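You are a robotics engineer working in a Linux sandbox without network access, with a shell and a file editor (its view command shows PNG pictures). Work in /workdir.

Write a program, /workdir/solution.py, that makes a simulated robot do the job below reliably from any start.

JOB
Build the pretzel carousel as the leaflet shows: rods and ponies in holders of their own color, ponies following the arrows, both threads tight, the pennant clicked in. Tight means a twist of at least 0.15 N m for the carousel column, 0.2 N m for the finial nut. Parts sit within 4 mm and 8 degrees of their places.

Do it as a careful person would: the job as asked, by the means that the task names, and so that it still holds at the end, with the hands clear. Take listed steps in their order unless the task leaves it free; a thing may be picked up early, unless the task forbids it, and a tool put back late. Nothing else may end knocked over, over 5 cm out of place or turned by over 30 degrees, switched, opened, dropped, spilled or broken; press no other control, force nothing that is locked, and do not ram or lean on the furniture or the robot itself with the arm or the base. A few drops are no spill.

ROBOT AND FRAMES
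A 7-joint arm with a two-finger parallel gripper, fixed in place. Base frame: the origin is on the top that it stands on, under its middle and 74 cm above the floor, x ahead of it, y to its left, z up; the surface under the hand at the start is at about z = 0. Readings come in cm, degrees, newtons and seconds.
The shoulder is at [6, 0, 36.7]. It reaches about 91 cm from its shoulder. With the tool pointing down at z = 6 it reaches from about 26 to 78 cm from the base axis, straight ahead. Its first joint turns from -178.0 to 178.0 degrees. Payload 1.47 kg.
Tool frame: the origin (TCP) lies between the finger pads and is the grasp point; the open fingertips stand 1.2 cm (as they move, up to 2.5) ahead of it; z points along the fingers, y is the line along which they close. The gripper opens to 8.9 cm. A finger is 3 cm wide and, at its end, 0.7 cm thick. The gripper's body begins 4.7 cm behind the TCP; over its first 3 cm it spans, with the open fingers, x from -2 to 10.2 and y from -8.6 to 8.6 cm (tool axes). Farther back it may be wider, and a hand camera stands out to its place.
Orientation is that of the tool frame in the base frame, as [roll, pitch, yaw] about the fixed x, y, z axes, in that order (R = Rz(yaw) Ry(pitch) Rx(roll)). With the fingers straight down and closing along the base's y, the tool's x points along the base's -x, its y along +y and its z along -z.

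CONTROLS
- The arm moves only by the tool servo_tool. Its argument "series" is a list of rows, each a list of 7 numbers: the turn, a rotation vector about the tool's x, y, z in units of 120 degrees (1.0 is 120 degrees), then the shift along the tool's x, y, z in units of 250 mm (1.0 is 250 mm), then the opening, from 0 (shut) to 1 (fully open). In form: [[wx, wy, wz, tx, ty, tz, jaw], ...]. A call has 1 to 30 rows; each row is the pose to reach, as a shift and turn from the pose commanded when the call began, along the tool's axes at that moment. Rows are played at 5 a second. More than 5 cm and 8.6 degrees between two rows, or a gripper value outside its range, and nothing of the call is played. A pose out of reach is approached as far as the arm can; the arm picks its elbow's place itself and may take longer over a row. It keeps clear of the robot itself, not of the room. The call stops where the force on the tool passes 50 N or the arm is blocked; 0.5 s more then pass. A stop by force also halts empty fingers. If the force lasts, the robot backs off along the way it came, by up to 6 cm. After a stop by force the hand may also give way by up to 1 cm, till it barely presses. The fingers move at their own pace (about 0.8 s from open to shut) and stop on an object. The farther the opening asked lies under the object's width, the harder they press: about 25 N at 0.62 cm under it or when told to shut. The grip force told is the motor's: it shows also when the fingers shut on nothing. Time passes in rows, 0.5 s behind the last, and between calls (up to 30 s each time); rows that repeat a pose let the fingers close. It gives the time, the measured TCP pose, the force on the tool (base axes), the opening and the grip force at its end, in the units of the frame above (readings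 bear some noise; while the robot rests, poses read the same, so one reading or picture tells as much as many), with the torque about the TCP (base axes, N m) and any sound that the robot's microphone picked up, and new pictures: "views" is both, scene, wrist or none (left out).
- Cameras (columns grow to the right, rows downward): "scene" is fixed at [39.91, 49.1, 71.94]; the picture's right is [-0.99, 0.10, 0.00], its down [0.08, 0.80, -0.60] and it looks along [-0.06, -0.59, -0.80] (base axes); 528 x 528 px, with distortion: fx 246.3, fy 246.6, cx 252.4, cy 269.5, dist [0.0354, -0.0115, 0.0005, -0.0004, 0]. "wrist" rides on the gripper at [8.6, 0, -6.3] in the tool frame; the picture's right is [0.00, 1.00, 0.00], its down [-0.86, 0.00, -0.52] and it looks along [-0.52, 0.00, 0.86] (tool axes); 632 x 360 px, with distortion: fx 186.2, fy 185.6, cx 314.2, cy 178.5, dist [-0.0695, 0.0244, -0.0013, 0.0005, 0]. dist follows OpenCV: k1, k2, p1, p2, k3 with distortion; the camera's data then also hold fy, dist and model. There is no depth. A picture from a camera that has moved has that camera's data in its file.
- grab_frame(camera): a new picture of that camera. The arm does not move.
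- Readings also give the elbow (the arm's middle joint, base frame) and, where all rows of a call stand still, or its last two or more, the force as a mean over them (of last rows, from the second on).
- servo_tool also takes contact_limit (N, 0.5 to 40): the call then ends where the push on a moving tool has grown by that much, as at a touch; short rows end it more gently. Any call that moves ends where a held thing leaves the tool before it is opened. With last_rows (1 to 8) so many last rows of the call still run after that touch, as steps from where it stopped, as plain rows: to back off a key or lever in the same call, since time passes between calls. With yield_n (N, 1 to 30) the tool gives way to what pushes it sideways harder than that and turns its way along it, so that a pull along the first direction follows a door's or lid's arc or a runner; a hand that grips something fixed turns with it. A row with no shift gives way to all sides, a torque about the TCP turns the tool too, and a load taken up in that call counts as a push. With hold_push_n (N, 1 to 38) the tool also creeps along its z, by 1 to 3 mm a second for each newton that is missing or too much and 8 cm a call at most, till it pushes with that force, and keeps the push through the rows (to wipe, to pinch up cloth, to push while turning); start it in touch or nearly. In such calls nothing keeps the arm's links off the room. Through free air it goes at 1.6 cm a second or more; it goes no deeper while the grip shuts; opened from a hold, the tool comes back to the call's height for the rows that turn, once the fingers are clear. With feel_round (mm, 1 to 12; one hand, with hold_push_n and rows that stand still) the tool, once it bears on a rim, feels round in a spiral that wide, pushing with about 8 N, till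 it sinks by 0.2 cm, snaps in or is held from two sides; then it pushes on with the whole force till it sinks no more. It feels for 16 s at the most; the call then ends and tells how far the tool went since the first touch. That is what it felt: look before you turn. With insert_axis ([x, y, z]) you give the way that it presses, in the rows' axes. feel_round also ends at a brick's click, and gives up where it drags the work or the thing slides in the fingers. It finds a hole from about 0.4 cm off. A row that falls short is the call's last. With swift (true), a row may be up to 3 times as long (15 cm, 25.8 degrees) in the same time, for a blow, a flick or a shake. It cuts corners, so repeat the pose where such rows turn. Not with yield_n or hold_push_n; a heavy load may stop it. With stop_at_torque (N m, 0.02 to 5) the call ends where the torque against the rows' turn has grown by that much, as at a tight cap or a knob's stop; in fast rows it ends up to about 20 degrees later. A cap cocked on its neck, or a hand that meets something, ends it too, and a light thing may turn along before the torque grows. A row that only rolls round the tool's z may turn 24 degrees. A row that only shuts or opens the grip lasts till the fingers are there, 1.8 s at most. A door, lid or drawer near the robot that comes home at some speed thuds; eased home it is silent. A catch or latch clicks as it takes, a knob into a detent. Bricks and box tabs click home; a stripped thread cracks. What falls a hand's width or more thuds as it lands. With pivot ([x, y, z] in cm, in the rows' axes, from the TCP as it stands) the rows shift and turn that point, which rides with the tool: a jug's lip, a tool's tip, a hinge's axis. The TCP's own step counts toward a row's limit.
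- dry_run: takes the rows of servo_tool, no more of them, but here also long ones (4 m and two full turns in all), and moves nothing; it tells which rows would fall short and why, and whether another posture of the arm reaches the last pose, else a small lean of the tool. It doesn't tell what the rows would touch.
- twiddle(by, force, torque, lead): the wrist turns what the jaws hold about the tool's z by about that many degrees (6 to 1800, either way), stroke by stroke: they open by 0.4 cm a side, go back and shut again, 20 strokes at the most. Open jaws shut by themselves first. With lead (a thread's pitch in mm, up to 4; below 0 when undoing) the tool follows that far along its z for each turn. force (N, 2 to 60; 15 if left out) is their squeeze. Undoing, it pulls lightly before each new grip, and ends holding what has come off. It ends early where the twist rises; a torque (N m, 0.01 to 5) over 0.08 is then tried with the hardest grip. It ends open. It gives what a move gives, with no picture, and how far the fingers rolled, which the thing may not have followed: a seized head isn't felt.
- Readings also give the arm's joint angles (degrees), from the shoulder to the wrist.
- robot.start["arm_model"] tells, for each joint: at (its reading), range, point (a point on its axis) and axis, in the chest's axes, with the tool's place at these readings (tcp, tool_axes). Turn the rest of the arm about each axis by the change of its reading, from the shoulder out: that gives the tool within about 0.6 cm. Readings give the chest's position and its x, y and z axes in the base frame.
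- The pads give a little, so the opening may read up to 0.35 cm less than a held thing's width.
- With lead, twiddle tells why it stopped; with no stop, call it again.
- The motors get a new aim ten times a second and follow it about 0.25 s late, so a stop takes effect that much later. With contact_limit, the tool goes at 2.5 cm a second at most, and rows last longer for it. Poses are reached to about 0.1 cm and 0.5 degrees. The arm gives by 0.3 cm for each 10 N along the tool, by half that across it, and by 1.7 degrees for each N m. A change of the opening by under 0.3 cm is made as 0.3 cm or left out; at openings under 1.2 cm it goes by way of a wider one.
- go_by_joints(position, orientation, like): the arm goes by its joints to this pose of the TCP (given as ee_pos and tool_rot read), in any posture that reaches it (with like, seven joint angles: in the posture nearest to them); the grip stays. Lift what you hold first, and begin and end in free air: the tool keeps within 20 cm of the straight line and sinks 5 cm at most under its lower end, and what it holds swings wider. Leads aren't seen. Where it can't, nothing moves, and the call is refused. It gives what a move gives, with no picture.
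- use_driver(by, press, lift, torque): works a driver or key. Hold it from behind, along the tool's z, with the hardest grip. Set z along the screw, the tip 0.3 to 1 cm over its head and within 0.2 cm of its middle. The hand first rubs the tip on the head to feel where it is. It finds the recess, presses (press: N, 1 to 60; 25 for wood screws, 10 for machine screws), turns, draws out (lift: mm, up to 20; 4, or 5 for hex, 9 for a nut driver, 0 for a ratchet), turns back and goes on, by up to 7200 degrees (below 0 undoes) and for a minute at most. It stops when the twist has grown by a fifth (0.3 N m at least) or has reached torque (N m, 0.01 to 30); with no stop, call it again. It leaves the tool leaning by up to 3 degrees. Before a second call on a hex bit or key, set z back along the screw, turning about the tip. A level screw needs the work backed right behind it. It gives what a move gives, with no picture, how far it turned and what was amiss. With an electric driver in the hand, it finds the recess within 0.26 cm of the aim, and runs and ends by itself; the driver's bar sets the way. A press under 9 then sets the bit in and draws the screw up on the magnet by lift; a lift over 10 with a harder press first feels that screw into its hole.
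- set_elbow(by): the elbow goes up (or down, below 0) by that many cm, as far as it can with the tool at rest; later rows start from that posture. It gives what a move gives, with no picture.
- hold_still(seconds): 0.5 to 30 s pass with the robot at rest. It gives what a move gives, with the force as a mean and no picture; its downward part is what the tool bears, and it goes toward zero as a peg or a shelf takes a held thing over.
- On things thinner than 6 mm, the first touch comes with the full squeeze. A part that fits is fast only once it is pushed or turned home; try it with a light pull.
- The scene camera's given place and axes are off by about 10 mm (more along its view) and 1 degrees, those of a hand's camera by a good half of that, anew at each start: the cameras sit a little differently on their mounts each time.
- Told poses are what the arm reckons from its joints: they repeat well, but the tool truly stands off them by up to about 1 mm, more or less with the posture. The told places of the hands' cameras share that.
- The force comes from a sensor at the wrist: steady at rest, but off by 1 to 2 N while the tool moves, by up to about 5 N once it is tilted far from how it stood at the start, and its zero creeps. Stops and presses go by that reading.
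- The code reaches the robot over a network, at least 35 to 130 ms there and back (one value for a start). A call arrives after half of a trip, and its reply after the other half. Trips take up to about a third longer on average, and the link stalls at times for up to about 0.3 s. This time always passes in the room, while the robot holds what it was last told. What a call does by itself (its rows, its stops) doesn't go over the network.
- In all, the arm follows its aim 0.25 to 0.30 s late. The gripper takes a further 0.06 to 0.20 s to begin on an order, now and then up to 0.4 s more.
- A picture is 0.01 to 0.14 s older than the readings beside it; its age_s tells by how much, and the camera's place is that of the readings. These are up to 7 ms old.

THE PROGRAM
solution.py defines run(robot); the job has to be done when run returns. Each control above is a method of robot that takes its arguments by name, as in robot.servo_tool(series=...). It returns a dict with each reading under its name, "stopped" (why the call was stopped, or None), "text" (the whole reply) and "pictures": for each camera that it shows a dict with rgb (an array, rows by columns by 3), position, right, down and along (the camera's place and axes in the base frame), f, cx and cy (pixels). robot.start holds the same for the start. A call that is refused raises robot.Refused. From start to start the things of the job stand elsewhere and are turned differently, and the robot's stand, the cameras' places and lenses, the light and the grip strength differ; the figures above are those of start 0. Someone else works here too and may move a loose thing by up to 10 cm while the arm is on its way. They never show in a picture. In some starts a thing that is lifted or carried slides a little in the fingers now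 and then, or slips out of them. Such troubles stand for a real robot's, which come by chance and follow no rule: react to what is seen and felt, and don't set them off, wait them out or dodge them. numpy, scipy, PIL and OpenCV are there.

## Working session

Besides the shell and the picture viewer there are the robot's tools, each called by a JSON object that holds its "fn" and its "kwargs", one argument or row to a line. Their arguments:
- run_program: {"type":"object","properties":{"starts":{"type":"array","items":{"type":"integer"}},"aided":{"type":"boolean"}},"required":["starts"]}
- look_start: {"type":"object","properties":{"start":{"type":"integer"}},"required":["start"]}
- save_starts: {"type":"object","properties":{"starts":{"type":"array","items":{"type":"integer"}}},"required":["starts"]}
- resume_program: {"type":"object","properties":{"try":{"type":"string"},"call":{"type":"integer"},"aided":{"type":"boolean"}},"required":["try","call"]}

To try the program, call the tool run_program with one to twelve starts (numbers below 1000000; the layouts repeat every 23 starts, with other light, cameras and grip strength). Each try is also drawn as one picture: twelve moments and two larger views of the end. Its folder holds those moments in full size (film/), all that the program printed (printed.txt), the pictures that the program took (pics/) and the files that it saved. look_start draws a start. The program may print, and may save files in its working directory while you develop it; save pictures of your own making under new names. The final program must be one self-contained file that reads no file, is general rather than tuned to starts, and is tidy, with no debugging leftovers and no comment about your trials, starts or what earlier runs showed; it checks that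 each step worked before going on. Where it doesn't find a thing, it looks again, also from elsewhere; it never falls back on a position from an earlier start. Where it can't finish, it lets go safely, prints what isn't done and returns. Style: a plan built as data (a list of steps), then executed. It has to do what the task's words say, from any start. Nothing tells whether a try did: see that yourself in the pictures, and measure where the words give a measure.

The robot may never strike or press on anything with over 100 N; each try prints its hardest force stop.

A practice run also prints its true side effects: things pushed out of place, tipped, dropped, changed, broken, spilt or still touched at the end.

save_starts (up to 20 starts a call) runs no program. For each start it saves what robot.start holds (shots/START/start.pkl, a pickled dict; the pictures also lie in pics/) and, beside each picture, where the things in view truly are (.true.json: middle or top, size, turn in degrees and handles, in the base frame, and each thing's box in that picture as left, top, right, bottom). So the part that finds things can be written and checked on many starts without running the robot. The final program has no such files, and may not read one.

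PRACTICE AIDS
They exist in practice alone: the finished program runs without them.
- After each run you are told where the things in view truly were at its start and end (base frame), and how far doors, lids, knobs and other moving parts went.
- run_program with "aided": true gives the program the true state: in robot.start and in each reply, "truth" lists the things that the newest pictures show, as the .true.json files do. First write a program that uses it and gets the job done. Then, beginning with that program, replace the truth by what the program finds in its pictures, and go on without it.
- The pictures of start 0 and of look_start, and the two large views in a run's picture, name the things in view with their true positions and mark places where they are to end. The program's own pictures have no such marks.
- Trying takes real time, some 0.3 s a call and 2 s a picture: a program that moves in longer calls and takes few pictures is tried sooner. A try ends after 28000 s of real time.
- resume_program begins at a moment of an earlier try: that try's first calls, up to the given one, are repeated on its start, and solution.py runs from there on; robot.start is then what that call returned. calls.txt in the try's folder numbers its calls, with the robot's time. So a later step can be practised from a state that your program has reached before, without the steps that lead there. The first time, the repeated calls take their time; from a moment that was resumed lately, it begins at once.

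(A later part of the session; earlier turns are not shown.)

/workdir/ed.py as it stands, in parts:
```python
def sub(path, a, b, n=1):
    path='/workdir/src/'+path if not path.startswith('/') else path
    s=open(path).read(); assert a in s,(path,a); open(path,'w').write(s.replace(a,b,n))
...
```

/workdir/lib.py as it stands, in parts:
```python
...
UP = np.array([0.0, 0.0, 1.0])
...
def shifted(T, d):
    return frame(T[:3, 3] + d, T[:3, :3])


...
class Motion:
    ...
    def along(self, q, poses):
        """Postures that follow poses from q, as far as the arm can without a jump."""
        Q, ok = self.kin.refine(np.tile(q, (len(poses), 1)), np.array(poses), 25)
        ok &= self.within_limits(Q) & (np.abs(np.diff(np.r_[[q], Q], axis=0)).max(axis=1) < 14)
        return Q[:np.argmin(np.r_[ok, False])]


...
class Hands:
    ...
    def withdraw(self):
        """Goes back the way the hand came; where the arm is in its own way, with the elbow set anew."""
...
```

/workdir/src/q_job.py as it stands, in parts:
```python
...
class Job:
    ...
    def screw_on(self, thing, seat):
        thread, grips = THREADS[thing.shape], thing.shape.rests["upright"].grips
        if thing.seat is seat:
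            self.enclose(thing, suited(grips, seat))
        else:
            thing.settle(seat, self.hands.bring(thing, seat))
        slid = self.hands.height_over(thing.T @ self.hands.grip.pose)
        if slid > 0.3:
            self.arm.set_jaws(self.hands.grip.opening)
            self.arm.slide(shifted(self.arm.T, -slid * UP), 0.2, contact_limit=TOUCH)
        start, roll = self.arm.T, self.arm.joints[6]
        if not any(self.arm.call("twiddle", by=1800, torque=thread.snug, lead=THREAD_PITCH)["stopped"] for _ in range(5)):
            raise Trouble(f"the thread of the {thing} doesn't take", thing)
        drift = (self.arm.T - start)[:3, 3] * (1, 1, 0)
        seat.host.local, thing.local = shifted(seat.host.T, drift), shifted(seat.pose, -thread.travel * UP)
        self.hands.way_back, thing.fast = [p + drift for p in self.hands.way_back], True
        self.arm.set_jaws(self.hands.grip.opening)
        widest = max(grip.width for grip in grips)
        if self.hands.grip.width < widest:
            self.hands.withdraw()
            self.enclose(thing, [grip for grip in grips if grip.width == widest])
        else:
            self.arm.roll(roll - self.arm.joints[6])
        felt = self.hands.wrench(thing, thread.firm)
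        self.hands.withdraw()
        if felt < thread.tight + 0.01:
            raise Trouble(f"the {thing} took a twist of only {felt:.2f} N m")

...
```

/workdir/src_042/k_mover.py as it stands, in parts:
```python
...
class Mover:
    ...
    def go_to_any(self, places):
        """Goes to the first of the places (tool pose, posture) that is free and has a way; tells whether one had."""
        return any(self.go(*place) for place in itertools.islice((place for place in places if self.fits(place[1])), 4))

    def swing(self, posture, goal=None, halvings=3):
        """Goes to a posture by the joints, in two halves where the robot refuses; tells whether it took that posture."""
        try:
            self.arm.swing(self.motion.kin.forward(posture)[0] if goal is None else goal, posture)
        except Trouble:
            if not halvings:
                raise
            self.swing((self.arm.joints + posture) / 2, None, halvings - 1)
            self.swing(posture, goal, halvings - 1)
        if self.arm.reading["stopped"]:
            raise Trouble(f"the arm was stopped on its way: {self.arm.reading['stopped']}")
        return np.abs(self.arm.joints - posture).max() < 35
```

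View /workdir/runs/042_start252/film.png

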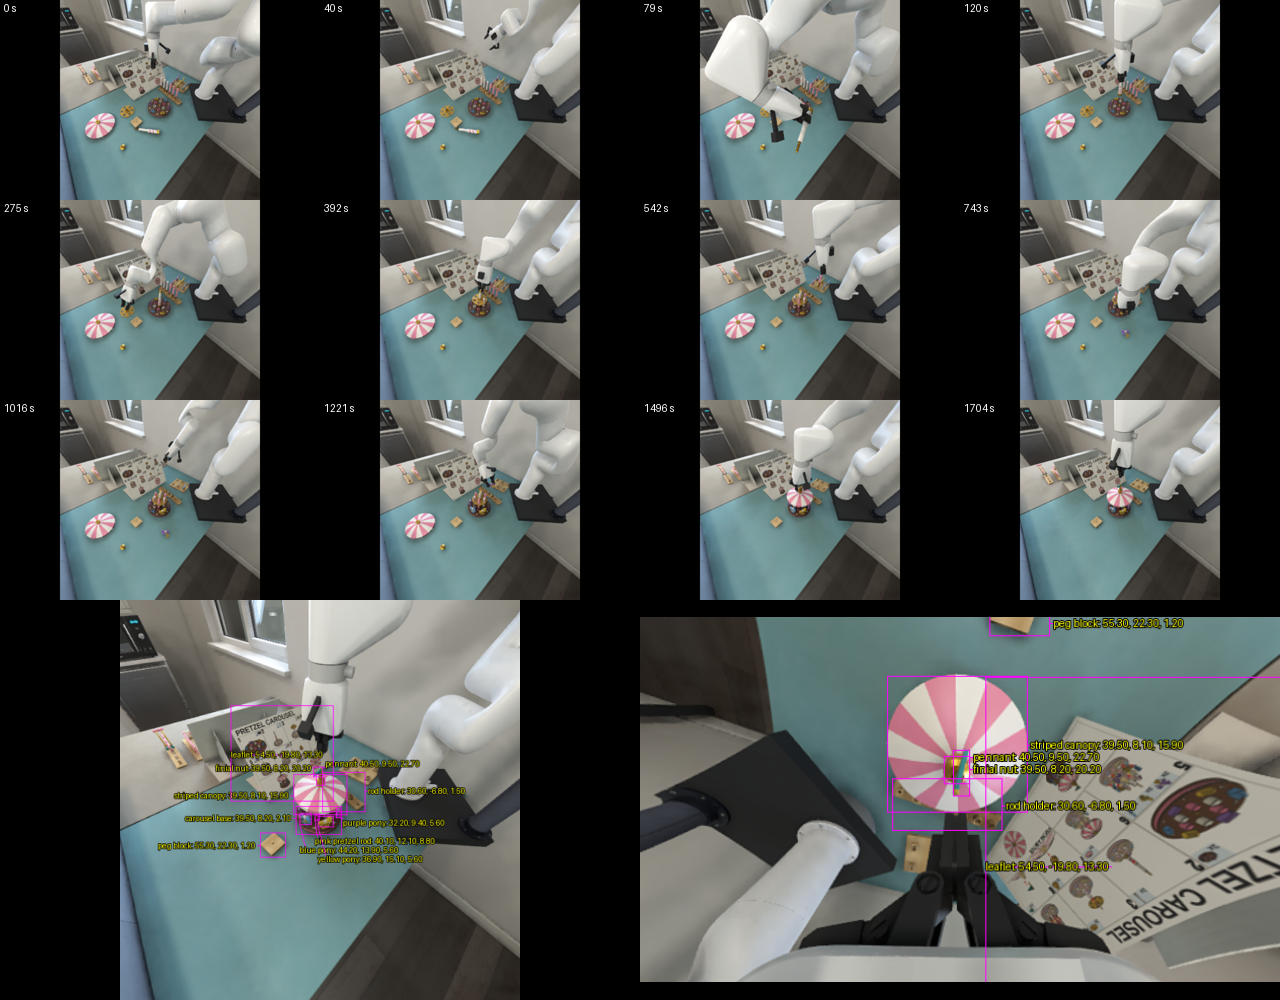

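```bash
cd /workdir && python3 - <<'E'
from ed import *
sub('k_mover.py','''    def swing(self, posture, goal=None, halvings=3):''','''    def retreat(self):
        """Raises the hand well clear, as far as the arm readily can."""
        poses = [shifted(self.arm.T, z * UP) for z in range(2, 15, 2)]
        self.go_to_any(list(zip(poses, self.motion.along(self.arm.joints, poses)))[::-1])

    def swing(self, posture, goal=None, halvings=3):''')
sub('q_job.py','''            self.hands.withdraw()


def run''','''            self.hands.withdraw()
            self.hands.mover.retreat()


def run''')
E
sh mk.sh; cat src/0_head.py
```

```text
import collections
import contextlib
import dataclasses
import functools
import itertools
import math
import operator

import cv2
import numpy as np
from scipy.sparse.csgraph import dijkstra
from scipy.spatial.transform import Rotation


class Trouble(Exception):
    """Something did not go as planned; 'thing' is what has to be looked for because of it."""

    def __init__(self, message, thing=None):
        super().__init__(message)
        self.thing = thing


class NoWay(Trouble):
    """The planner finds no grip or no route."""


class Missing(Trouble):
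    def __init__(self, thing):
        super().__init__(f"the {thing} is not where it was", thing)
```

{"fn": "run_program", "kwargs": {
  "starts": [251,249,245,243],
  "aided": true
}}

```text
start 251: the program ran to its end; ended at 1253 s after 586 calls; force stops 0; side effects: none; picture: runs/043_start251/film.png
truly, at the start (base frame, cm): carousel base middle [47.1, 1.3, 2.1], turned -136.0 degrees; rod guide middle [63.4, 14.5, 1.0], turned -121.0 degrees; pink pretzel rod middle [25.7, 0.3, 7.4], turned 40.0 degrees; white pretzel rod middle [33.1, -8.4, 7.4], turned 40.0 degrees; pink pretzel rod middle [28.2, -2.6, 7.4], turned 40.0 degrees; white pretzel rod middle [35.5, -11.3, 7.4], turned 40.0 degrees; pink pretzel rod middle [30.6, -5.5, 7.4], turned 40.0 degrees; white pretzel rod middle [38.0, -14.2, 7.4], turned 40.0 degrees; blue pony middle [16.3, -15.8, 4.0], turned -113.0 degrees; yellow pony middle [21.8, -18.2, 4.0], turned -113.0 degrees; purple pony middle [27.3, -20.6, 4.0], turned -113.0 degrees; blue pony middle [12.9, -23.7, 4.0], turned -113.0 degrees; yellow pony middle [18.4, -26.1, 4.0], turned -113.0 degrees; purple pony middle [23.9, -28.5, 4.0], turned -113.0 degrees; striped canopy middle [73.7, 31.1, 2.9], turned 48.0 degrees; carousel column middle [41.9, 27.0, 1.1], turned 32.0 degrees
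truly, at the end (base frame, cm): carousel base middle [47.1, 1.3, 2.1], turned -136.0 degrees; blue pony middle [41.8, -3.9, 5.6], turned -46.0 degrees; yellow pony middle [48.9, -5.9, 5.6], turned 13.0 degrees; striped canopy middle [47.1, 1.3, 15.9], turned 31.0 degrees; finial nut middle [47.1, 1.3, 20.2], turned 88.0 degrees; pennant middle [48.3, 2.4, 22.7], turned 44.0 degrees; leaflet middle [64.3, -14.8, 13.3], turned -135.0 degrees
prepared
done: make room round the base
done: screw on the column
done: seat the rod guide
done: seat the white rod
done: seat the white rod
done: seat the white rod
done: seat the pink rod
done: seat the pink rod
done: seat the pink rod
done: seat the purple pony
done: seat the purple pony
done: seat the yellow pony
done: seat the blue pony
done: seat the yellow pony
done: seat the blue pony
done: look over the base
done: seat the canopy
screw on the finial nut: the finial nut is not where it was
done: screw on the finial nut
done: click in the pennant

start 249: the program ran to its end; ended at 1180 s after 534 calls; force stops 0; side effects: none; picture: runs/043_start249/film.png
truly, at the start (base frame, cm): carousel base middle [32.3, 36.0, 2.1], turned -86.0 degrees; rod guide middle [34.8, 56.5, 1.0], turned -165.0 degrees; pink pretzel rod middle [20.9, 21.8, 7.4], turned 87.0 degrees; white pretzel rod middle [32.3, 21.2, 7.4], turned 87.0 degrees; pink pretzel rod middle [24.7, 21.6, 7.4], turned 87.0 degrees; white pretzel rod middle [36.1, 21.0, 7.4], turned 87.0 degrees; pink pretzel rod middle [28.5, 21.4, 7.4], turned 87.0 degrees; white pretzel rod middle [39.9, 20.8, 7.4], turned 87.0 degrees; blue pony middle [28.3, 1.9, 4.0], turned -54.0 degrees; yellow pony middle [33.1, 5.4, 4.0], turned -54.0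 degrees; purple pony middle [37.9, 9.0, 4.0], turned -54.0 degrees; blue pony middle [33.3, -5.1, 4.0], turned -54.0 degrees; yellow pony middle [38.2, -1.5, 4.0], turned -54.0 degrees; purple pony middle [43.0, 2.0, 4.0], turned -54.0 degrees; striped canopy middle [33.2, 77.6, 2.9], turned 54.0 degrees; carousel column middle [14.8, 33.2, 1.1], turned 4.0 degrees
truly, at the end (base frame, cm): carousel base middle [32.3, 36.0, 2.1], turned -86.0 degrees; striped canopy middle [32.4, 36.0, 15.9], turned 65.0 degrees; finial nut middle [32.3, 36.0, 20.2], turned 170.0 degrees; pennant middle [32.6, 37.6, 22.7], turned 80.0 degrees; leaflet middle [55.5, 38.5, 13.3], turned -93.0 degrees
prepared
done: make room round the base
done: screw on the column
done: seat the rod guide
done: seat the white rod
done: seat the white rod
done: seat the white rod
done: seat the pink rod
done: seat the pink rod
done: seat the pink rod
done: seat the purple pony
done: seat the purple pony
done: seat the yellow pony
seat the blue pony: things don't stand as planned
done: seat the blue pony
done: seat the yellow pony
done: seat the blue pony
done: look over the base
done: seat the canopy
done: screw on the finial nut
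done: click in the pennant

start 245: the program ran to its end; ended at 1375 s after 602 calls; force stops 0; side effects: none; picture: runs/043_start245/film.png
truly, at the start (base frame, cm): carousel base middle [31.8, 7.0, 2.1], turned 39.0 degrees; rod guide middle [44.8, -6.4, 1.0], turned 47.0 degrees; pink pretzel rod middle [23.1, -9.3, 7.4], turned 36.0 degrees; white pretzel rod middle [29.9, -18.5, 7.4], turned 36.0 degrees; pink pretzel rod middle [25.4, -12.3, 7.4], turned 36.0 degrees; white pretzel rod middle [32.1, -21.5, 7.4], turned 36.0 degrees; pink pretzel rod middle [27.6, -15.4, 7.4], turned 36.0 degrees; white pretzel rod middle [34.4, -24.6, 7.4], turned 36.0 degrees; blue pony middle [8.8, -19.4, 4.0], turned -125.0 degrees; yellow pony middle [13.7, -22.9, 4.0], turned -125.0 degrees; purple pony middle [18.6, -26.3, 4.0], turned -125.0 degrees; blue pony middle [3.9, -26.4, 4.0], turned -125.0 degrees; yellow pony middle [8.8, -29.9, 4.0], turned -125.0 degrees; purple pony middle [13.7, -33.3, 4.0], turned -125.0 degrees; striped canopy middle [72.0, 21.8, 2.9], turned 71.0 degrees; carousel column middle [55.9, 12.2, 1.1], turned 179.0 degrees
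truly, at the end (base frame, cm): carousel base middle [31.9, 31.3, 2.1], turned 41.0 degrees; rod guide middle [31.9, 31.3, 11.4], turned 98.0 degrees; pink pretzel rod middle [34.5, 28.3, 8.8], turned 11.0 degrees; white pretzel rod middle [30.6, 27.5, 8.8], turned -4.0 degrees; pink pretzel rod middle [28.0, 30.5, 8.8], turned -139.0 degrees; blue pony middle [37.5, 36.1, 5.6], turned 131.0 degrees; yellow pony middle [33.3, 24.0, 5.6], turned 11.0 degrees; purple pony middle [38.9, 28.9, 5.6], turned 71.0 degrees; blue pony middle [26.3, 26.4, 5.6], turned -49.0 degrees; purple pony middle [24.9, 33.7, 5.6], turned -109.0 degrees; striped canopy middle [32.0, 31.2, 15.9], turned 115.0 degrees; carousel column middle [31.9, 31.3, 11.2], turned 158.0 degrees; finial nut middle [31.9, 31.3, 20.2], turned 80.0 degrees; pennant middle [31.6, 32.9, 22.7], turned 100.0 degrees
prepared
make room round the base: the base is not where it was
done: make room round the base
done: screw on the column
done: seat the rod guide
done: seat the white rod
done: seat the white rod
done: seat the white rod
done: seat the pink rod
done: seat the pink rod
done: seat the pink rod
done: seat the purple pony
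done: seat the yellow pony
done: seat the purple pony
done: seat the blue pony
done: seat the yellow pony
done: seat the blue pony
done: look over the base
done: seat the canopy
done: screw on the finial nut
done: click in the pennant

start 243: the program ran to its end; ended at 1287 s after 599 calls; force stops 0; side effects: none; picture: runs/043_start243/film.png
truly, at the start (base frame, cm): carousel base middle [40.3, 28.1, 2.1], turned 101.0 degrees; rod guide middle [19.8, 29.6, 1.0], turned 22.0 degrees; pink pretzel rod middle [57.2, 11.8, 7.4], turned 179.0 degrees; white pretzel rod middle [57.5, 23.2, 7.4], turned 179.0 degrees; pink pretzel rod middle [57.3, 15.6, 7.4], turned 179.0 degrees; white pretzel rod middle [57.6, 27.0, 7.4], turned 179.0 degrees; pink pretzel rod middle [57.4, 19.4, 7.4], turned 179.0 degrees; white pretzel rod middle [57.7, 30.8, 7.4], turned 179.0 degrees; blue pony middle [68.9, 19.0, 4.0], turned -10.0 degrees; yellow pony middle [69.9, 24.9, 4.0], turned -10.0 degrees; purple pony middle [70.9, 30.8, 4.0], turned -10.0 degrees; blue pony middle [77.3, 17.5, 4.0], turned -10.0 degrees; yellow pony middle [78.3, 23.4, 4.0], turned -10.0 degrees; purple pony middle [79.3, 29.4, 4.0], turned -10.0 degrees; striped canopy middle [-2.1, 30.9, 2.9], turned -43.0 degrees; carousel column middle [44.3, 6.4, 1.1], turned -133.0 degrees
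truly, at the end (base frame, cm): carousel base middle [40.3, 28.1, 2.1], turned 101.0 degrees; blue pony middle [39.0, 35.4, 5.6], turned -169.0 degrees; yellow pony middle [33.3, 30.6, 5.6], turned -110.0 degrees; purple pony middle [45.9, 32.9, 5.6], turned 130.0 degrees; striped canopy middle [40.2, 28.2, 15.9], turned -15.0 degrees; finial nut middle [40.3, 28.1, 20.2], turned -117.0 degrees; pennant middle [41.5, 29.2, 22.7], turned 41.0 degrees; leaflet middle [37.6, 50.8, 13.3], turned -1.0 degrees
prepared
done: make room round the base
done: screw on the column
done: seat the rod guide
done: seat the pink rod
done: seat the pink rod
done: seat the pink rod
done: seat the white rod
done: seat the white rod
done: seat the white rod
done: seat the blue pony
done: seat the yellow pony
done: seat the purple pony
done: seat the blue pony
done: seat the yellow pony
seat the purple pony: things don't stand as planned
seat the purple pony: things don't stand as planned
done: seat the purple pony
done: look over the base
done: seat the canopy
done: screw on the finial nut
done: click in the pennant
```

View /workdir/runs/043_start245/film.png

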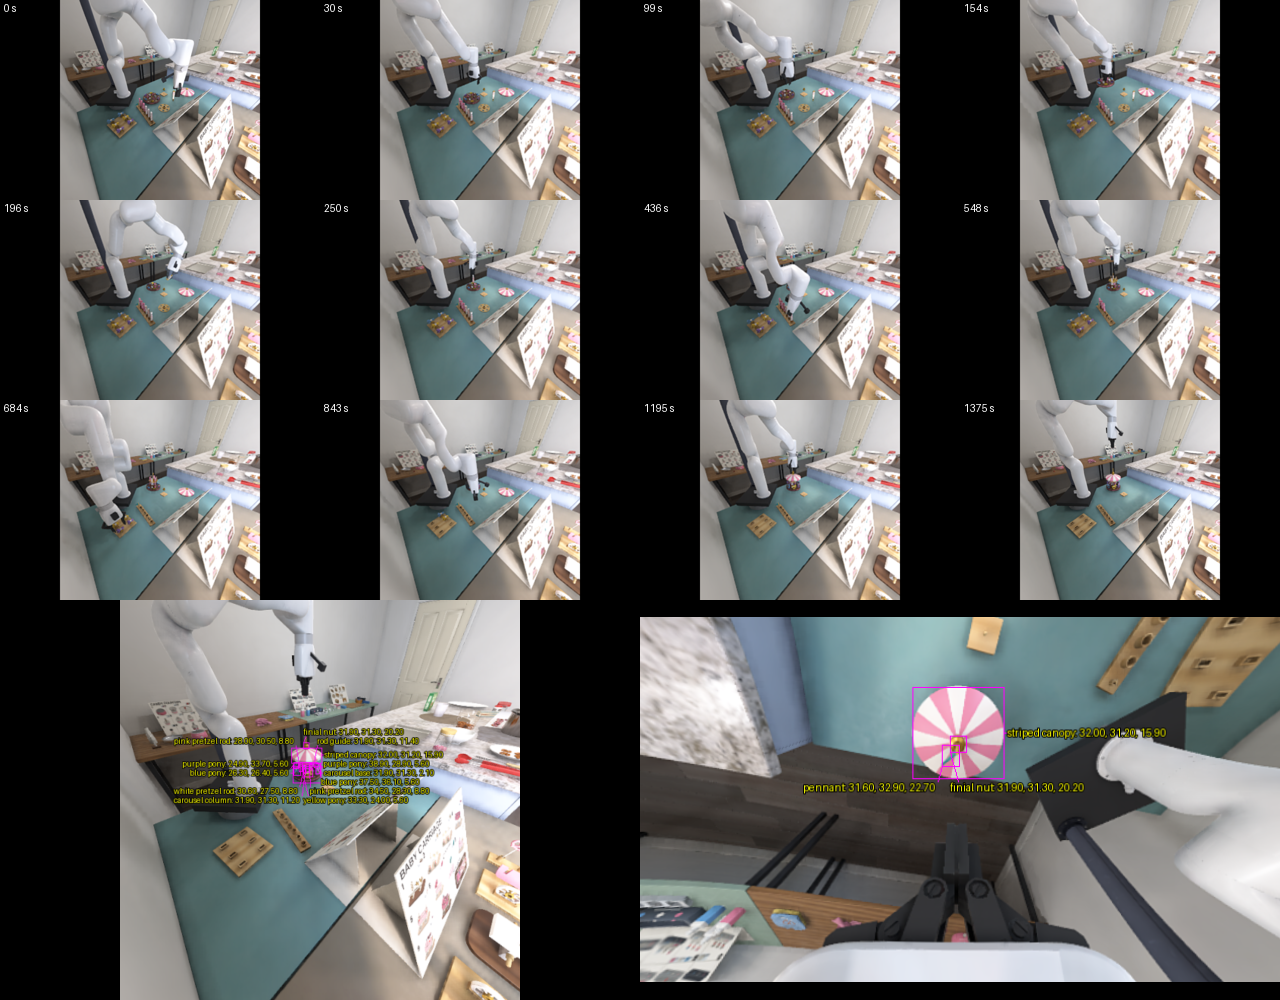

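View /workdir/start0/pics/000_scene.png

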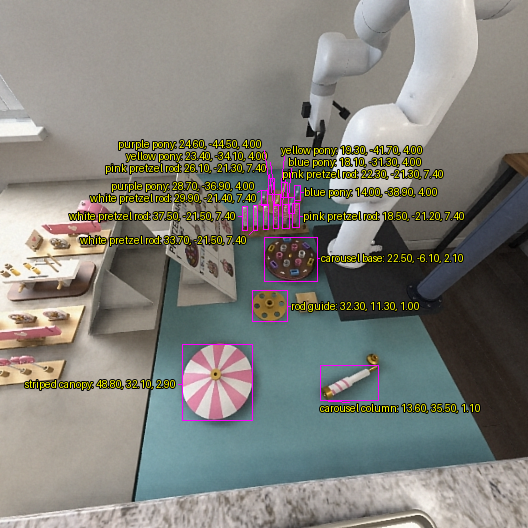

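```bash
cd /workdir; ls v | head -50; grep -c REFUSED runs/043*/log.txt; grep "locate column" runs/043*/log.txt | cut -c1-150; cat src/b_solids* src/c_view* src/e_table*
```

```text
a.png
b.png
m0.png
m12.png
m18.png
m6.png
o0.png
o16.png
o19.png
o7.png
s0.png
runs/043_start243/log.txt:4
runs/043_start245/log.txt:2
runs/043_start249/log.txt:9
runs/043_start251/log.txt:6
runs/043_start243/log.txt:   locate column 3 conv 0.83 tilt 0 | at [48.9, -13.0, 8.6] err [-0.05 -0.03 -0.19] tilt 0
runs/043_start245/log.txt:   locate column 3 conv 0.74 tilt 0 | at [54.5, 5.9, 8.6] err [ 0.04 -0.08 -0.05] tilt 0
runs/043_start249/log.txt:   locate column 3 conv 0.79 tilt 0 | at [-4.9, 46.1, 8.6] err [-0.    0.05 -0.05] tilt 0
runs/043_start251/log.txt:   locate column 3 conv 0.79 tilt 0 | at [34.0, 36.1, 8.6] err [-0.04 -0.02 -0.14] tilt 0
# ---------------------------------------------------------------- solids

class Blocks:
    """Boxes and cylinders, for distances and lines of sight. A size is (half x, half y, half z, radius)."""

    def __init__(self, poses=(), sizes=()):
        self.poses = np.array(poses, float).reshape(-1, 4, 4)
        self.sizes = np.array(sizes, float).reshape(-1, 4)

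    def __add__(self, other):
        return Blocks(np.r_[self.poses, other.poses], np.r_[self.sizes, other.sizes])

    def moved(self, T):
        return Blocks(T @ self.poses, self.sizes)

    def local(self, P):
        return (P[None] - self.poses[:, None, :3, 3]) @ self.poses[:, :3, :3]

    def distances(self, P):
        """Signed distance from each block to each point."""
        q = np.abs(self.local(P)) - self.sizes[:, None, :3]
        side = (np.hypot(np.maximum(q[..., 0], 0), np.maximum(q[..., 1], 0))
                + np.minimum(np.maximum(q[..., 0], q[..., 1]), 0) - self.sizes[:, 3:])
        return np.hypot(np.maximum(side, 0), np.maximum(q[..., 2], 0)) + np.minimum(np.maximum(side, q[..., 2]), 0)

    def nearest(self, P):
        """Distance from each of many points to the nearest block."""
        return functools.reduce(np.minimum, (Blocks(*block).distances(P)[0] for block in zip(self.poses, self.sizes)))

    def gap(self, balls, far=6.0):
        """Least distance to any of the balls (x, y, z, radius), told up to 'far'."""
        if not len(self.poses) or not len(balls):
            return far
        middle = balls[:, :3].mean(axis=0)
        spread = (np.linalg.norm(balls[:, :3] - middle, axis=1) + balls[:, 3]).max()
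        near = self.distances(middle[None])[:, 0] < spread + far
        if not near.any():
            return far
        return min(far, float((Blocks(self.poses[near], self.sizes[near]).distances(balls[:, :3]) - balls[:, 3]).min()))

    def balls(self):
        """Balls that fill the blocks well enough to keep them off other things."""
        balls = []
        for T, (hx, hy, hz, radius) in zip(self.poses, self.sizes):
            r = max(0.35, min(hx + radius, hy + radius, hz))
            pitch = 1.2 * max(r, 0.8)
            xs, ys, zs = (np.linspace(-1, 1, math.ceil(2 * max(h - r, 0) / pitch) + 1) * max(h - r, 0) for h in (hx, hy, hz))
            plan = [(x, y, 0) for x in xs for y in ys]
            for rho in np.arange(radius - r, 0.1, -2.5 * pitch):
                plan += list(ring(rho, 0, math.ceil(2 * np.pi * rho / pitch)))
            balls += [(*apply(T, p + z * UP), r) for p in plan for z in zs]
        return np.array(balls)

    def hides(self, eye, P, grow=0.0):
        """Which points lie behind a block, seen from the eye."""
        if not len(self.poses):
            return np.zeros(len(P), bool)
        o = self.local(eye[None])
        d = self.local(P) - o
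        d = np.where(np.abs(d) < 1e-9, 1e-9, d)
        radius = self.sizes[:, 3:]
        half = np.maximum(self.sizes[:, None, :3] + np.c_[radius, radius, 0 * radius][:, None] + grow, 0.01)
        t0, t1 = (-half - o) / d, (half - o) / d
        enter, leave = np.minimum(t0, t1).max(axis=2), np.maximum(t0, t1).min(axis=2)
        a = (d[..., :2] ** 2).sum(axis=2)
        b = (d[..., :2] * o[..., :2]).sum(axis=2)
        root = b * b - a * ((o[..., :2] ** 2).sum(axis=2) - (radius + grow) ** 2)
        reach = np.sqrt(np.maximum(root, 0))
        enter = np.where(radius > 0, np.maximum(enter, (-b - reach) / a), enter)
        leave = np.where(radius > 0, np.minimum(leave, (-b + reach) / a), leave)
        return ((enter < leave) & (enter < 1) & (leave > 0)).any(axis=0)


def box(x0, x1, y0, y1, z0, z1, T=np.eye(4)):
    return Blocks([T @ frame(((x0 + x1) / 2, (y0 + y1) / 2, (z0 + z1) / 2))],
                  [(abs(x1 - x0) / 2, abs(y1 - y0) / 2, abs(z1 - z0) / 2, 0)])


def cylinder(r, z0, z1, T=np.eye(4)):
    return Blocks([T @ frame((0, 0, (z0 + z1) / 2))], [(0, 0, abs(z1 - z0) / 2, r)])


def rectangle(hx, hy):
    return [(-hx, -hy), (hx, -hy), (hx, hy), (-hx, hy)]


def ring(r, z, count, phase=0.0):
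    return np.array([polar(r, phase + 360 * k / count, z) for k in range(count)])


def spaced(a, b, pitch, trim=0.0):
    """Evenly spread points between a and b, away from both ends."""
    a, b = np.asarray(a, float), np.asarray(b, float)
    length = norm(b - a)
    n = max(1, round((length - 2 * trim) / pitch))
    return a + np.outer((trim + (np.arange(n) + 0.5) / n * max(length - 2 * trim, 0)) / max(length, 2 * trim), b - a)


class Lathe:
    """A turned shape. Its profile (r, z) runs with the material on its left, so from the bottom up on the outside."""

    def __init__(self, profile, T=np.eye(4), pitch=0.3):
        self.T, self.pitch = T, pitch
        self.profile = np.array(profile, float)
        d = np.diff(self.profile, axis=0)
        self.normals = np.c_[d[:, 1], -d[:, 0]] / np.linalg.norm(d, axis=1, keepdims=True)

    def outline(self, eye):
        """Rows of (point, tangent, outward direction) where the shape's outline is seen from the eye."""
        rows = [np.zeros((0, 9))]
        for (r, z), n0, n1 in zip(self.profile[1:-1], self.normals[:-1], self.normals[1:]):
            if n0[0] * n1[1] - n0[1] * n1[0] < 0.05:
                continue
            a = np.linspace(0, 2 * np.pi, max(12, round(2 * np.pi * r / self.pitch)), endpoint=False)
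            out = np.c_[np.cos(a), np.sin(a), 0 * a]
            P = r * out + z * UP
            N0, N1 = n0[0] * out + n0[1] * UP, n1[0] * out + n1[1] * UP
            seen = ((eye - P) * N0).sum(axis=1) * ((eye - P) * N1).sum(axis=1) < 0
            rows.append(np.c_[P, np.cross(UP, out), N0 + N1][seen])
        for a, b, n in zip(self.profile[:-1], self.profile[1:], self.normals):
            cosine = (n @ a - n[1] * eye[2]) / max(n[0] * math.hypot(eye[0], eye[1]), 1e-9)
            if n[0] > 0.1 and abs(cosine) < 1 and norm(b - a) > 0.3:
                for sign in (-1, 1):
                    out = polar(1, heading(eye) + sign * math.degrees(math.acos(cosine)))
                    A, B = a[0] * out + a[1] * UP, b[0] * out + b[1] * UP
                    P = spaced(A, B, self.pitch, 0.08)
                    rows.append(np.c_[P, np.tile(np.r_[B - A, n[0] * out + n[1] * UP], (len(P), 1))])
        return np.concatenate(rows)


class Prism:
    """A polygon (counter-clockwise; clockwise for a hole) drawn out from z0 to z1. With z0 == z1 it is paint."""

    def __init__(self, polygon, z0, z1, T=np.eye(4), pitch=0.3, faces=(1,)):
        self.T = T
        corners = np.c_[np.array(polygon, float), np.zeros(len(polygon))]
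        self.paint = z0 == z1
        rows = []
        for a, b in zip(corners, np.roll(corners, -1, axis=0)):
            side = np.cross(b - a, UP) / norm(b - a)
            for face in faces if norm(b - a) > 0.25 else ():
                P = spaced(a, b, pitch, 0.1) + (z1 if face > 0 else z0) * UP
                rows.append(np.c_[P, np.tile(np.r_[b - a, side, face * UP], (len(P), 1))])
        self.rows = np.concatenate(rows)

    def outline(self, eye):
        P, along, side, cap = np.split(self.rows, 4, axis=1)
        sees_side, sees_cap = ((eye - P) * side).sum(axis=1) > 0, ((eye - P) * cap).sum(axis=1) > 0
        if self.paint:
            return np.c_[P, along, side][sees_cap]
        return np.c_[P, along, side + cap][sees_side != sees_cap]


# ---------------------------------------------------------------- pictures

ROD_COLOURS = ("pink", "white")
PONY_COLOURS = ("blue", "yellow", "purple")

# Relative to the table top: the two ends of a stretch in (greenness, blueness), and bounds of lightness.
COLOURS = {"table": ((0.0, 0.02), (-0.015, -0.05), -9, 9),
           "white": ((-0.11, -0.08), (-0.16, -0.21), -0.15, 9),
           "pink": ((-0.27, -0.2), (-0.48, -0.33), -0.5, 9),
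           "brown": ((-0.15, -0.25), (-0.17, -0.47), -9, -0.25),
           "wood": ((-0.05, -0.3), (-0.05, -0.43), -0.7, 9),
           "brass": ((0.02, -0.43), (0.32, -0.85), -9, 9),
           "yellow": ((0.14, -0.56), (0.32, -0.85), -9, 9),
           "blue": ((-0.11, 0.04), (-0.07, 0.2), -9, 9),
           "purple": ((-0.3, -0.08), (-0.48, -0.04), -9, 9),
           "green": ((0.12, 0.03), (0.45, 0.35), -9, 9),
           "dark": ((-0.13, -0.1), (-0.15, -0.15), -9, -0.7)}
MIXED = {"candy": ROD_COLOURS, "paint": PONY_COLOURS + ("brass",), "baked": ("brown", "wood")}


def likenesses(tone):
    """From 0 to 1 for each named colour: how well tones, taken relative to the table's, agree with it."""
    apart = {}
    for colour, (a, b, darkest, lightest) in COLOURS.items():
        d, stretch = tone[..., :2] - np.float32(a), np.float32(b) - np.float32(a)
        d -= np.clip(d @ stretch / (stretch @ stretch), 0, 1)[..., None] * stretch
        beyond = np.maximum(0, np.maximum(darkest - tone[..., 2], tone[..., 2] - lightest))
        apart[colour] = (d[..., 0] ** 2 + d[..., 1] ** 2) / 0.045 ** 2 + (beyond / 0.12) ** 2
    nearest = np.min(list(apart.values()), axis=0)
    likeness = {colour: np.exp(0.44 * nearest - 0.5 * d) for colour, d in apart.items()}
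    return likeness | {name: np.max([likeness[c] for c in colours], axis=0) for name, colours in MIXED.items()}


def tones(rgb):
    """Greenness, blueness and lightness, as logarithms."""
    r, g, b = np.moveaxis(np.log(rgb + 4), -1, 0)
    return np.stack([g - (r + b) / 2, (b - r) / 2, (r + g + b) / 3], axis=-1)


def is_teal(tone):
    return (tone[..., 0] > 0.06) & (tone[..., 0] < 0.25) & (tone[..., 1] > 0) & (tone[..., 1] < 0.3)


class View:
    """One picture with its camera, and the blocks of the gripper and its load that stand in it."""

    def __init__(self, picture, mount=np.eye(4), gripper=Blocks(), load=Blocks(), teal_before=(0.13, 0.11, 4.85)):
        self.rgb = np.asarray(picture["rgb"])
        u, _, vt = np.linalg.svd(np.array([picture["right"], picture["down"], picture["along"]], float).T)
        self.told = frame(picture["position"], u @ vt)
        self.T = self.told @ mount
        self.focal = np.array([picture["f"], picture.get("fy", picture["f"])], float)
        self.centre = np.array([picture["cx"], picture["cy"]], float)
        self.dist = np.array(picture.get("dist", np.zeros(5)), float)
        self.gripper, self.hand = gripper, gripper + load
        self.smooth = cv2.GaussianBlur(np.float32(self.rgb), (0, 0), 0.6)
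        tone = tones(self.smooth)
        teal = is_teal(tone)
        self.teal = np.median(tone[teal], axis=0) if teal.mean() > 0.05 else teal_before
        self.tone = (tone - self.teal).astype(np.float32)

    @property
    def eye(self):
        return self.T[:3, 3]

    def colours(self):
        return {colour: np.uint8(255 * likeness) for colour, likeness in likenesses(self.tone).items()}

    def likeness(self, colour):
        return self.colours[colour] / np.float32(255)

    def project(self, P, T=None):
        """Pixels of the points; far outside the picture for what lies behind or beside the camera."""
        q = apply(inv(self.T if T is None else T), P)
        depth = np.maximum(q[..., 2], 1e-3)
        x, y = np.clip(q[..., 0] / depth, -2.4, 2.4), np.clip(q[..., 1] / depth, -1.6, 1.6)
        k1, k2, p1, p2, k3 = self.dist[:5]
        r2 = x * x + y * y
        gain = 1 + r2 * (k1 + r2 * (k2 + r2 * k3))
        uv = np.stack([x * gain + 2 * p1 * x * y + p2 * (r2 + 2 * x * x),
                       y * gain + p1 * (r2 + 2 * y * y) + 2 * p2 * x * y], axis=-1) * self.focal + self.centre
        return np.where(((q[..., 2] > 1e-3) & (np.abs(x) < 2.4) & (np.abs(y) < 1.6))[..., None], uv, -1e3)

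    def inside(self, uv, border=3):
        rows, columns = self.rgb.shape[:2]
        return ((uv >= border) & (uv < np.array([columns, rows]) - 1 - border)).all(axis=-1)

    def rays(self, uv):
        camera = np.array([[self.focal[0], 0, self.centre[0]], [0, self.focal[1], self.centre[1]], [0, 0, 1]])
        n = cv2.undistortPointsIter(np.asarray(uv, float).reshape(-1, 1, 2), camera, self.dist, None, None,
                                    (cv2.TERM_CRITERIA_COUNT, 20, 0)).reshape(-1, 2)
        return np.c_[n, np.ones(len(n))] @ self.T[:3, :3].T


def sample(image, uv):
    """Values of an image at the pixels uv (any shape), interpolated."""
    flat_uv = uv.reshape(-1, 2).astype(np.float32)
    n = len(flat_uv)
    padded = np.zeros((n // 1000 + 1, 1000, 2), np.float32)
    padded.reshape(-1, 2)[:n] = flat_uv
    out = cv2.remap(image, padded, None, cv2.INTER_LINEAR, borderMode=cv2.BORDER_REPLICATE)
    return out.reshape((-1,) + image.shape[2:])[:n].reshape(uv.shape[:-1] + image.shape[2:])


# ---------------------------------------------------------------- the table and the room

TALLEST = 28.0


def grid(xs, ys, z=0.0):
    return np.stack(np.meshgrid(xs, ys, [z], indexing="ij"), axis=-1)[:, :, 0]


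class Table:
    """The teal top as a rectangle, x along its length. Its ends count as walls, its far side as a full bench."""

    def __init__(self, views):
        cells = grid(np.arange(-130.0, 131), np.arange(-130.0, 131))
        teal, seen = np.zeros((2,) + cells.shape[:2], np.uint8)
        for view in views:
            uv = view.project(cells)
            shown = view.inside(uv) & (np.linalg.norm(cells - view.eye, axis=-1) < 3 * view.eye[2])
            teal |= shown & is_teal(sample(tones(cv2.GaussianBlur(view.smooth, (0, 0), 1.0)), uv))
            seen |= shown
        count, labels, stats, _ = cv2.connectedComponentsWithStats(cv2.morphologyEx(teal, cv2.MORPH_OPEN, None))
        if count < 2 or stats[1:, 4].max() < 1500:
            raise Trouble("the table top is not in view")
        main = 1 + np.argmax(stats[1:, 4])
        away = cv2.distanceTransform((labels != main).astype(np.uint8), cv2.DIST_L2, 3)
        top = np.isin(labels, [k for k in range(1, count) if stats[k, 4] > 60 and away[labels == k].min() < 25])
        rim = top & (cv2.erode(top.astype(np.uint8), None) == 0)
        true_edge = cv2.erode(seen, None, iterations=2)[rim] > 0

        def support(yaw):
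            q = (cells[rim] @ rot("z", yaw))[:, :2]
            return np.exp(-(np.minimum(q - q.min(axis=0), q.max(axis=0) - q).min(axis=1)[true_edge] / 2) ** 2).sum()

        yaw = max(np.arange(0, 90, 0.5), key=support)
        extent = np.ptp(cells[rim] @ rot("z", yaw), axis=0)
        yaw += 90 * (extent[1] > extent[0])
        q = cells[rim] @ rot("z", yaw)
        self.T = frame(rot("z", yaw) @ (q.min(axis=0) + q.max(axis=0)) / 2, rot("z", yaw))
        self.half = np.ptp(q, axis=0)[:2] / 2
        x, y = self.half
        self.top = box(-x, x, -y, y, -10, 0, self.T)
        self.unexplored = box(-x, x, -y, y, 0, TALLEST, self.T)
        far = -np.sign(inv(self.T)[1, 3])
        self.room = STAND + box(-x, x, far * y, far * (y + 80), -10, TALLEST, self.T)
        for s in (-1, 1):
            self.room += box(s * (x - 2), s * (x + 80), -200, 200, -10, 200, self.T)

    def inset(self, P):
        """How far points lie inside the table's edges."""
        return (self.half - np.abs(apply(inv(self.T), P)[..., :2])).min(axis=-1)
```

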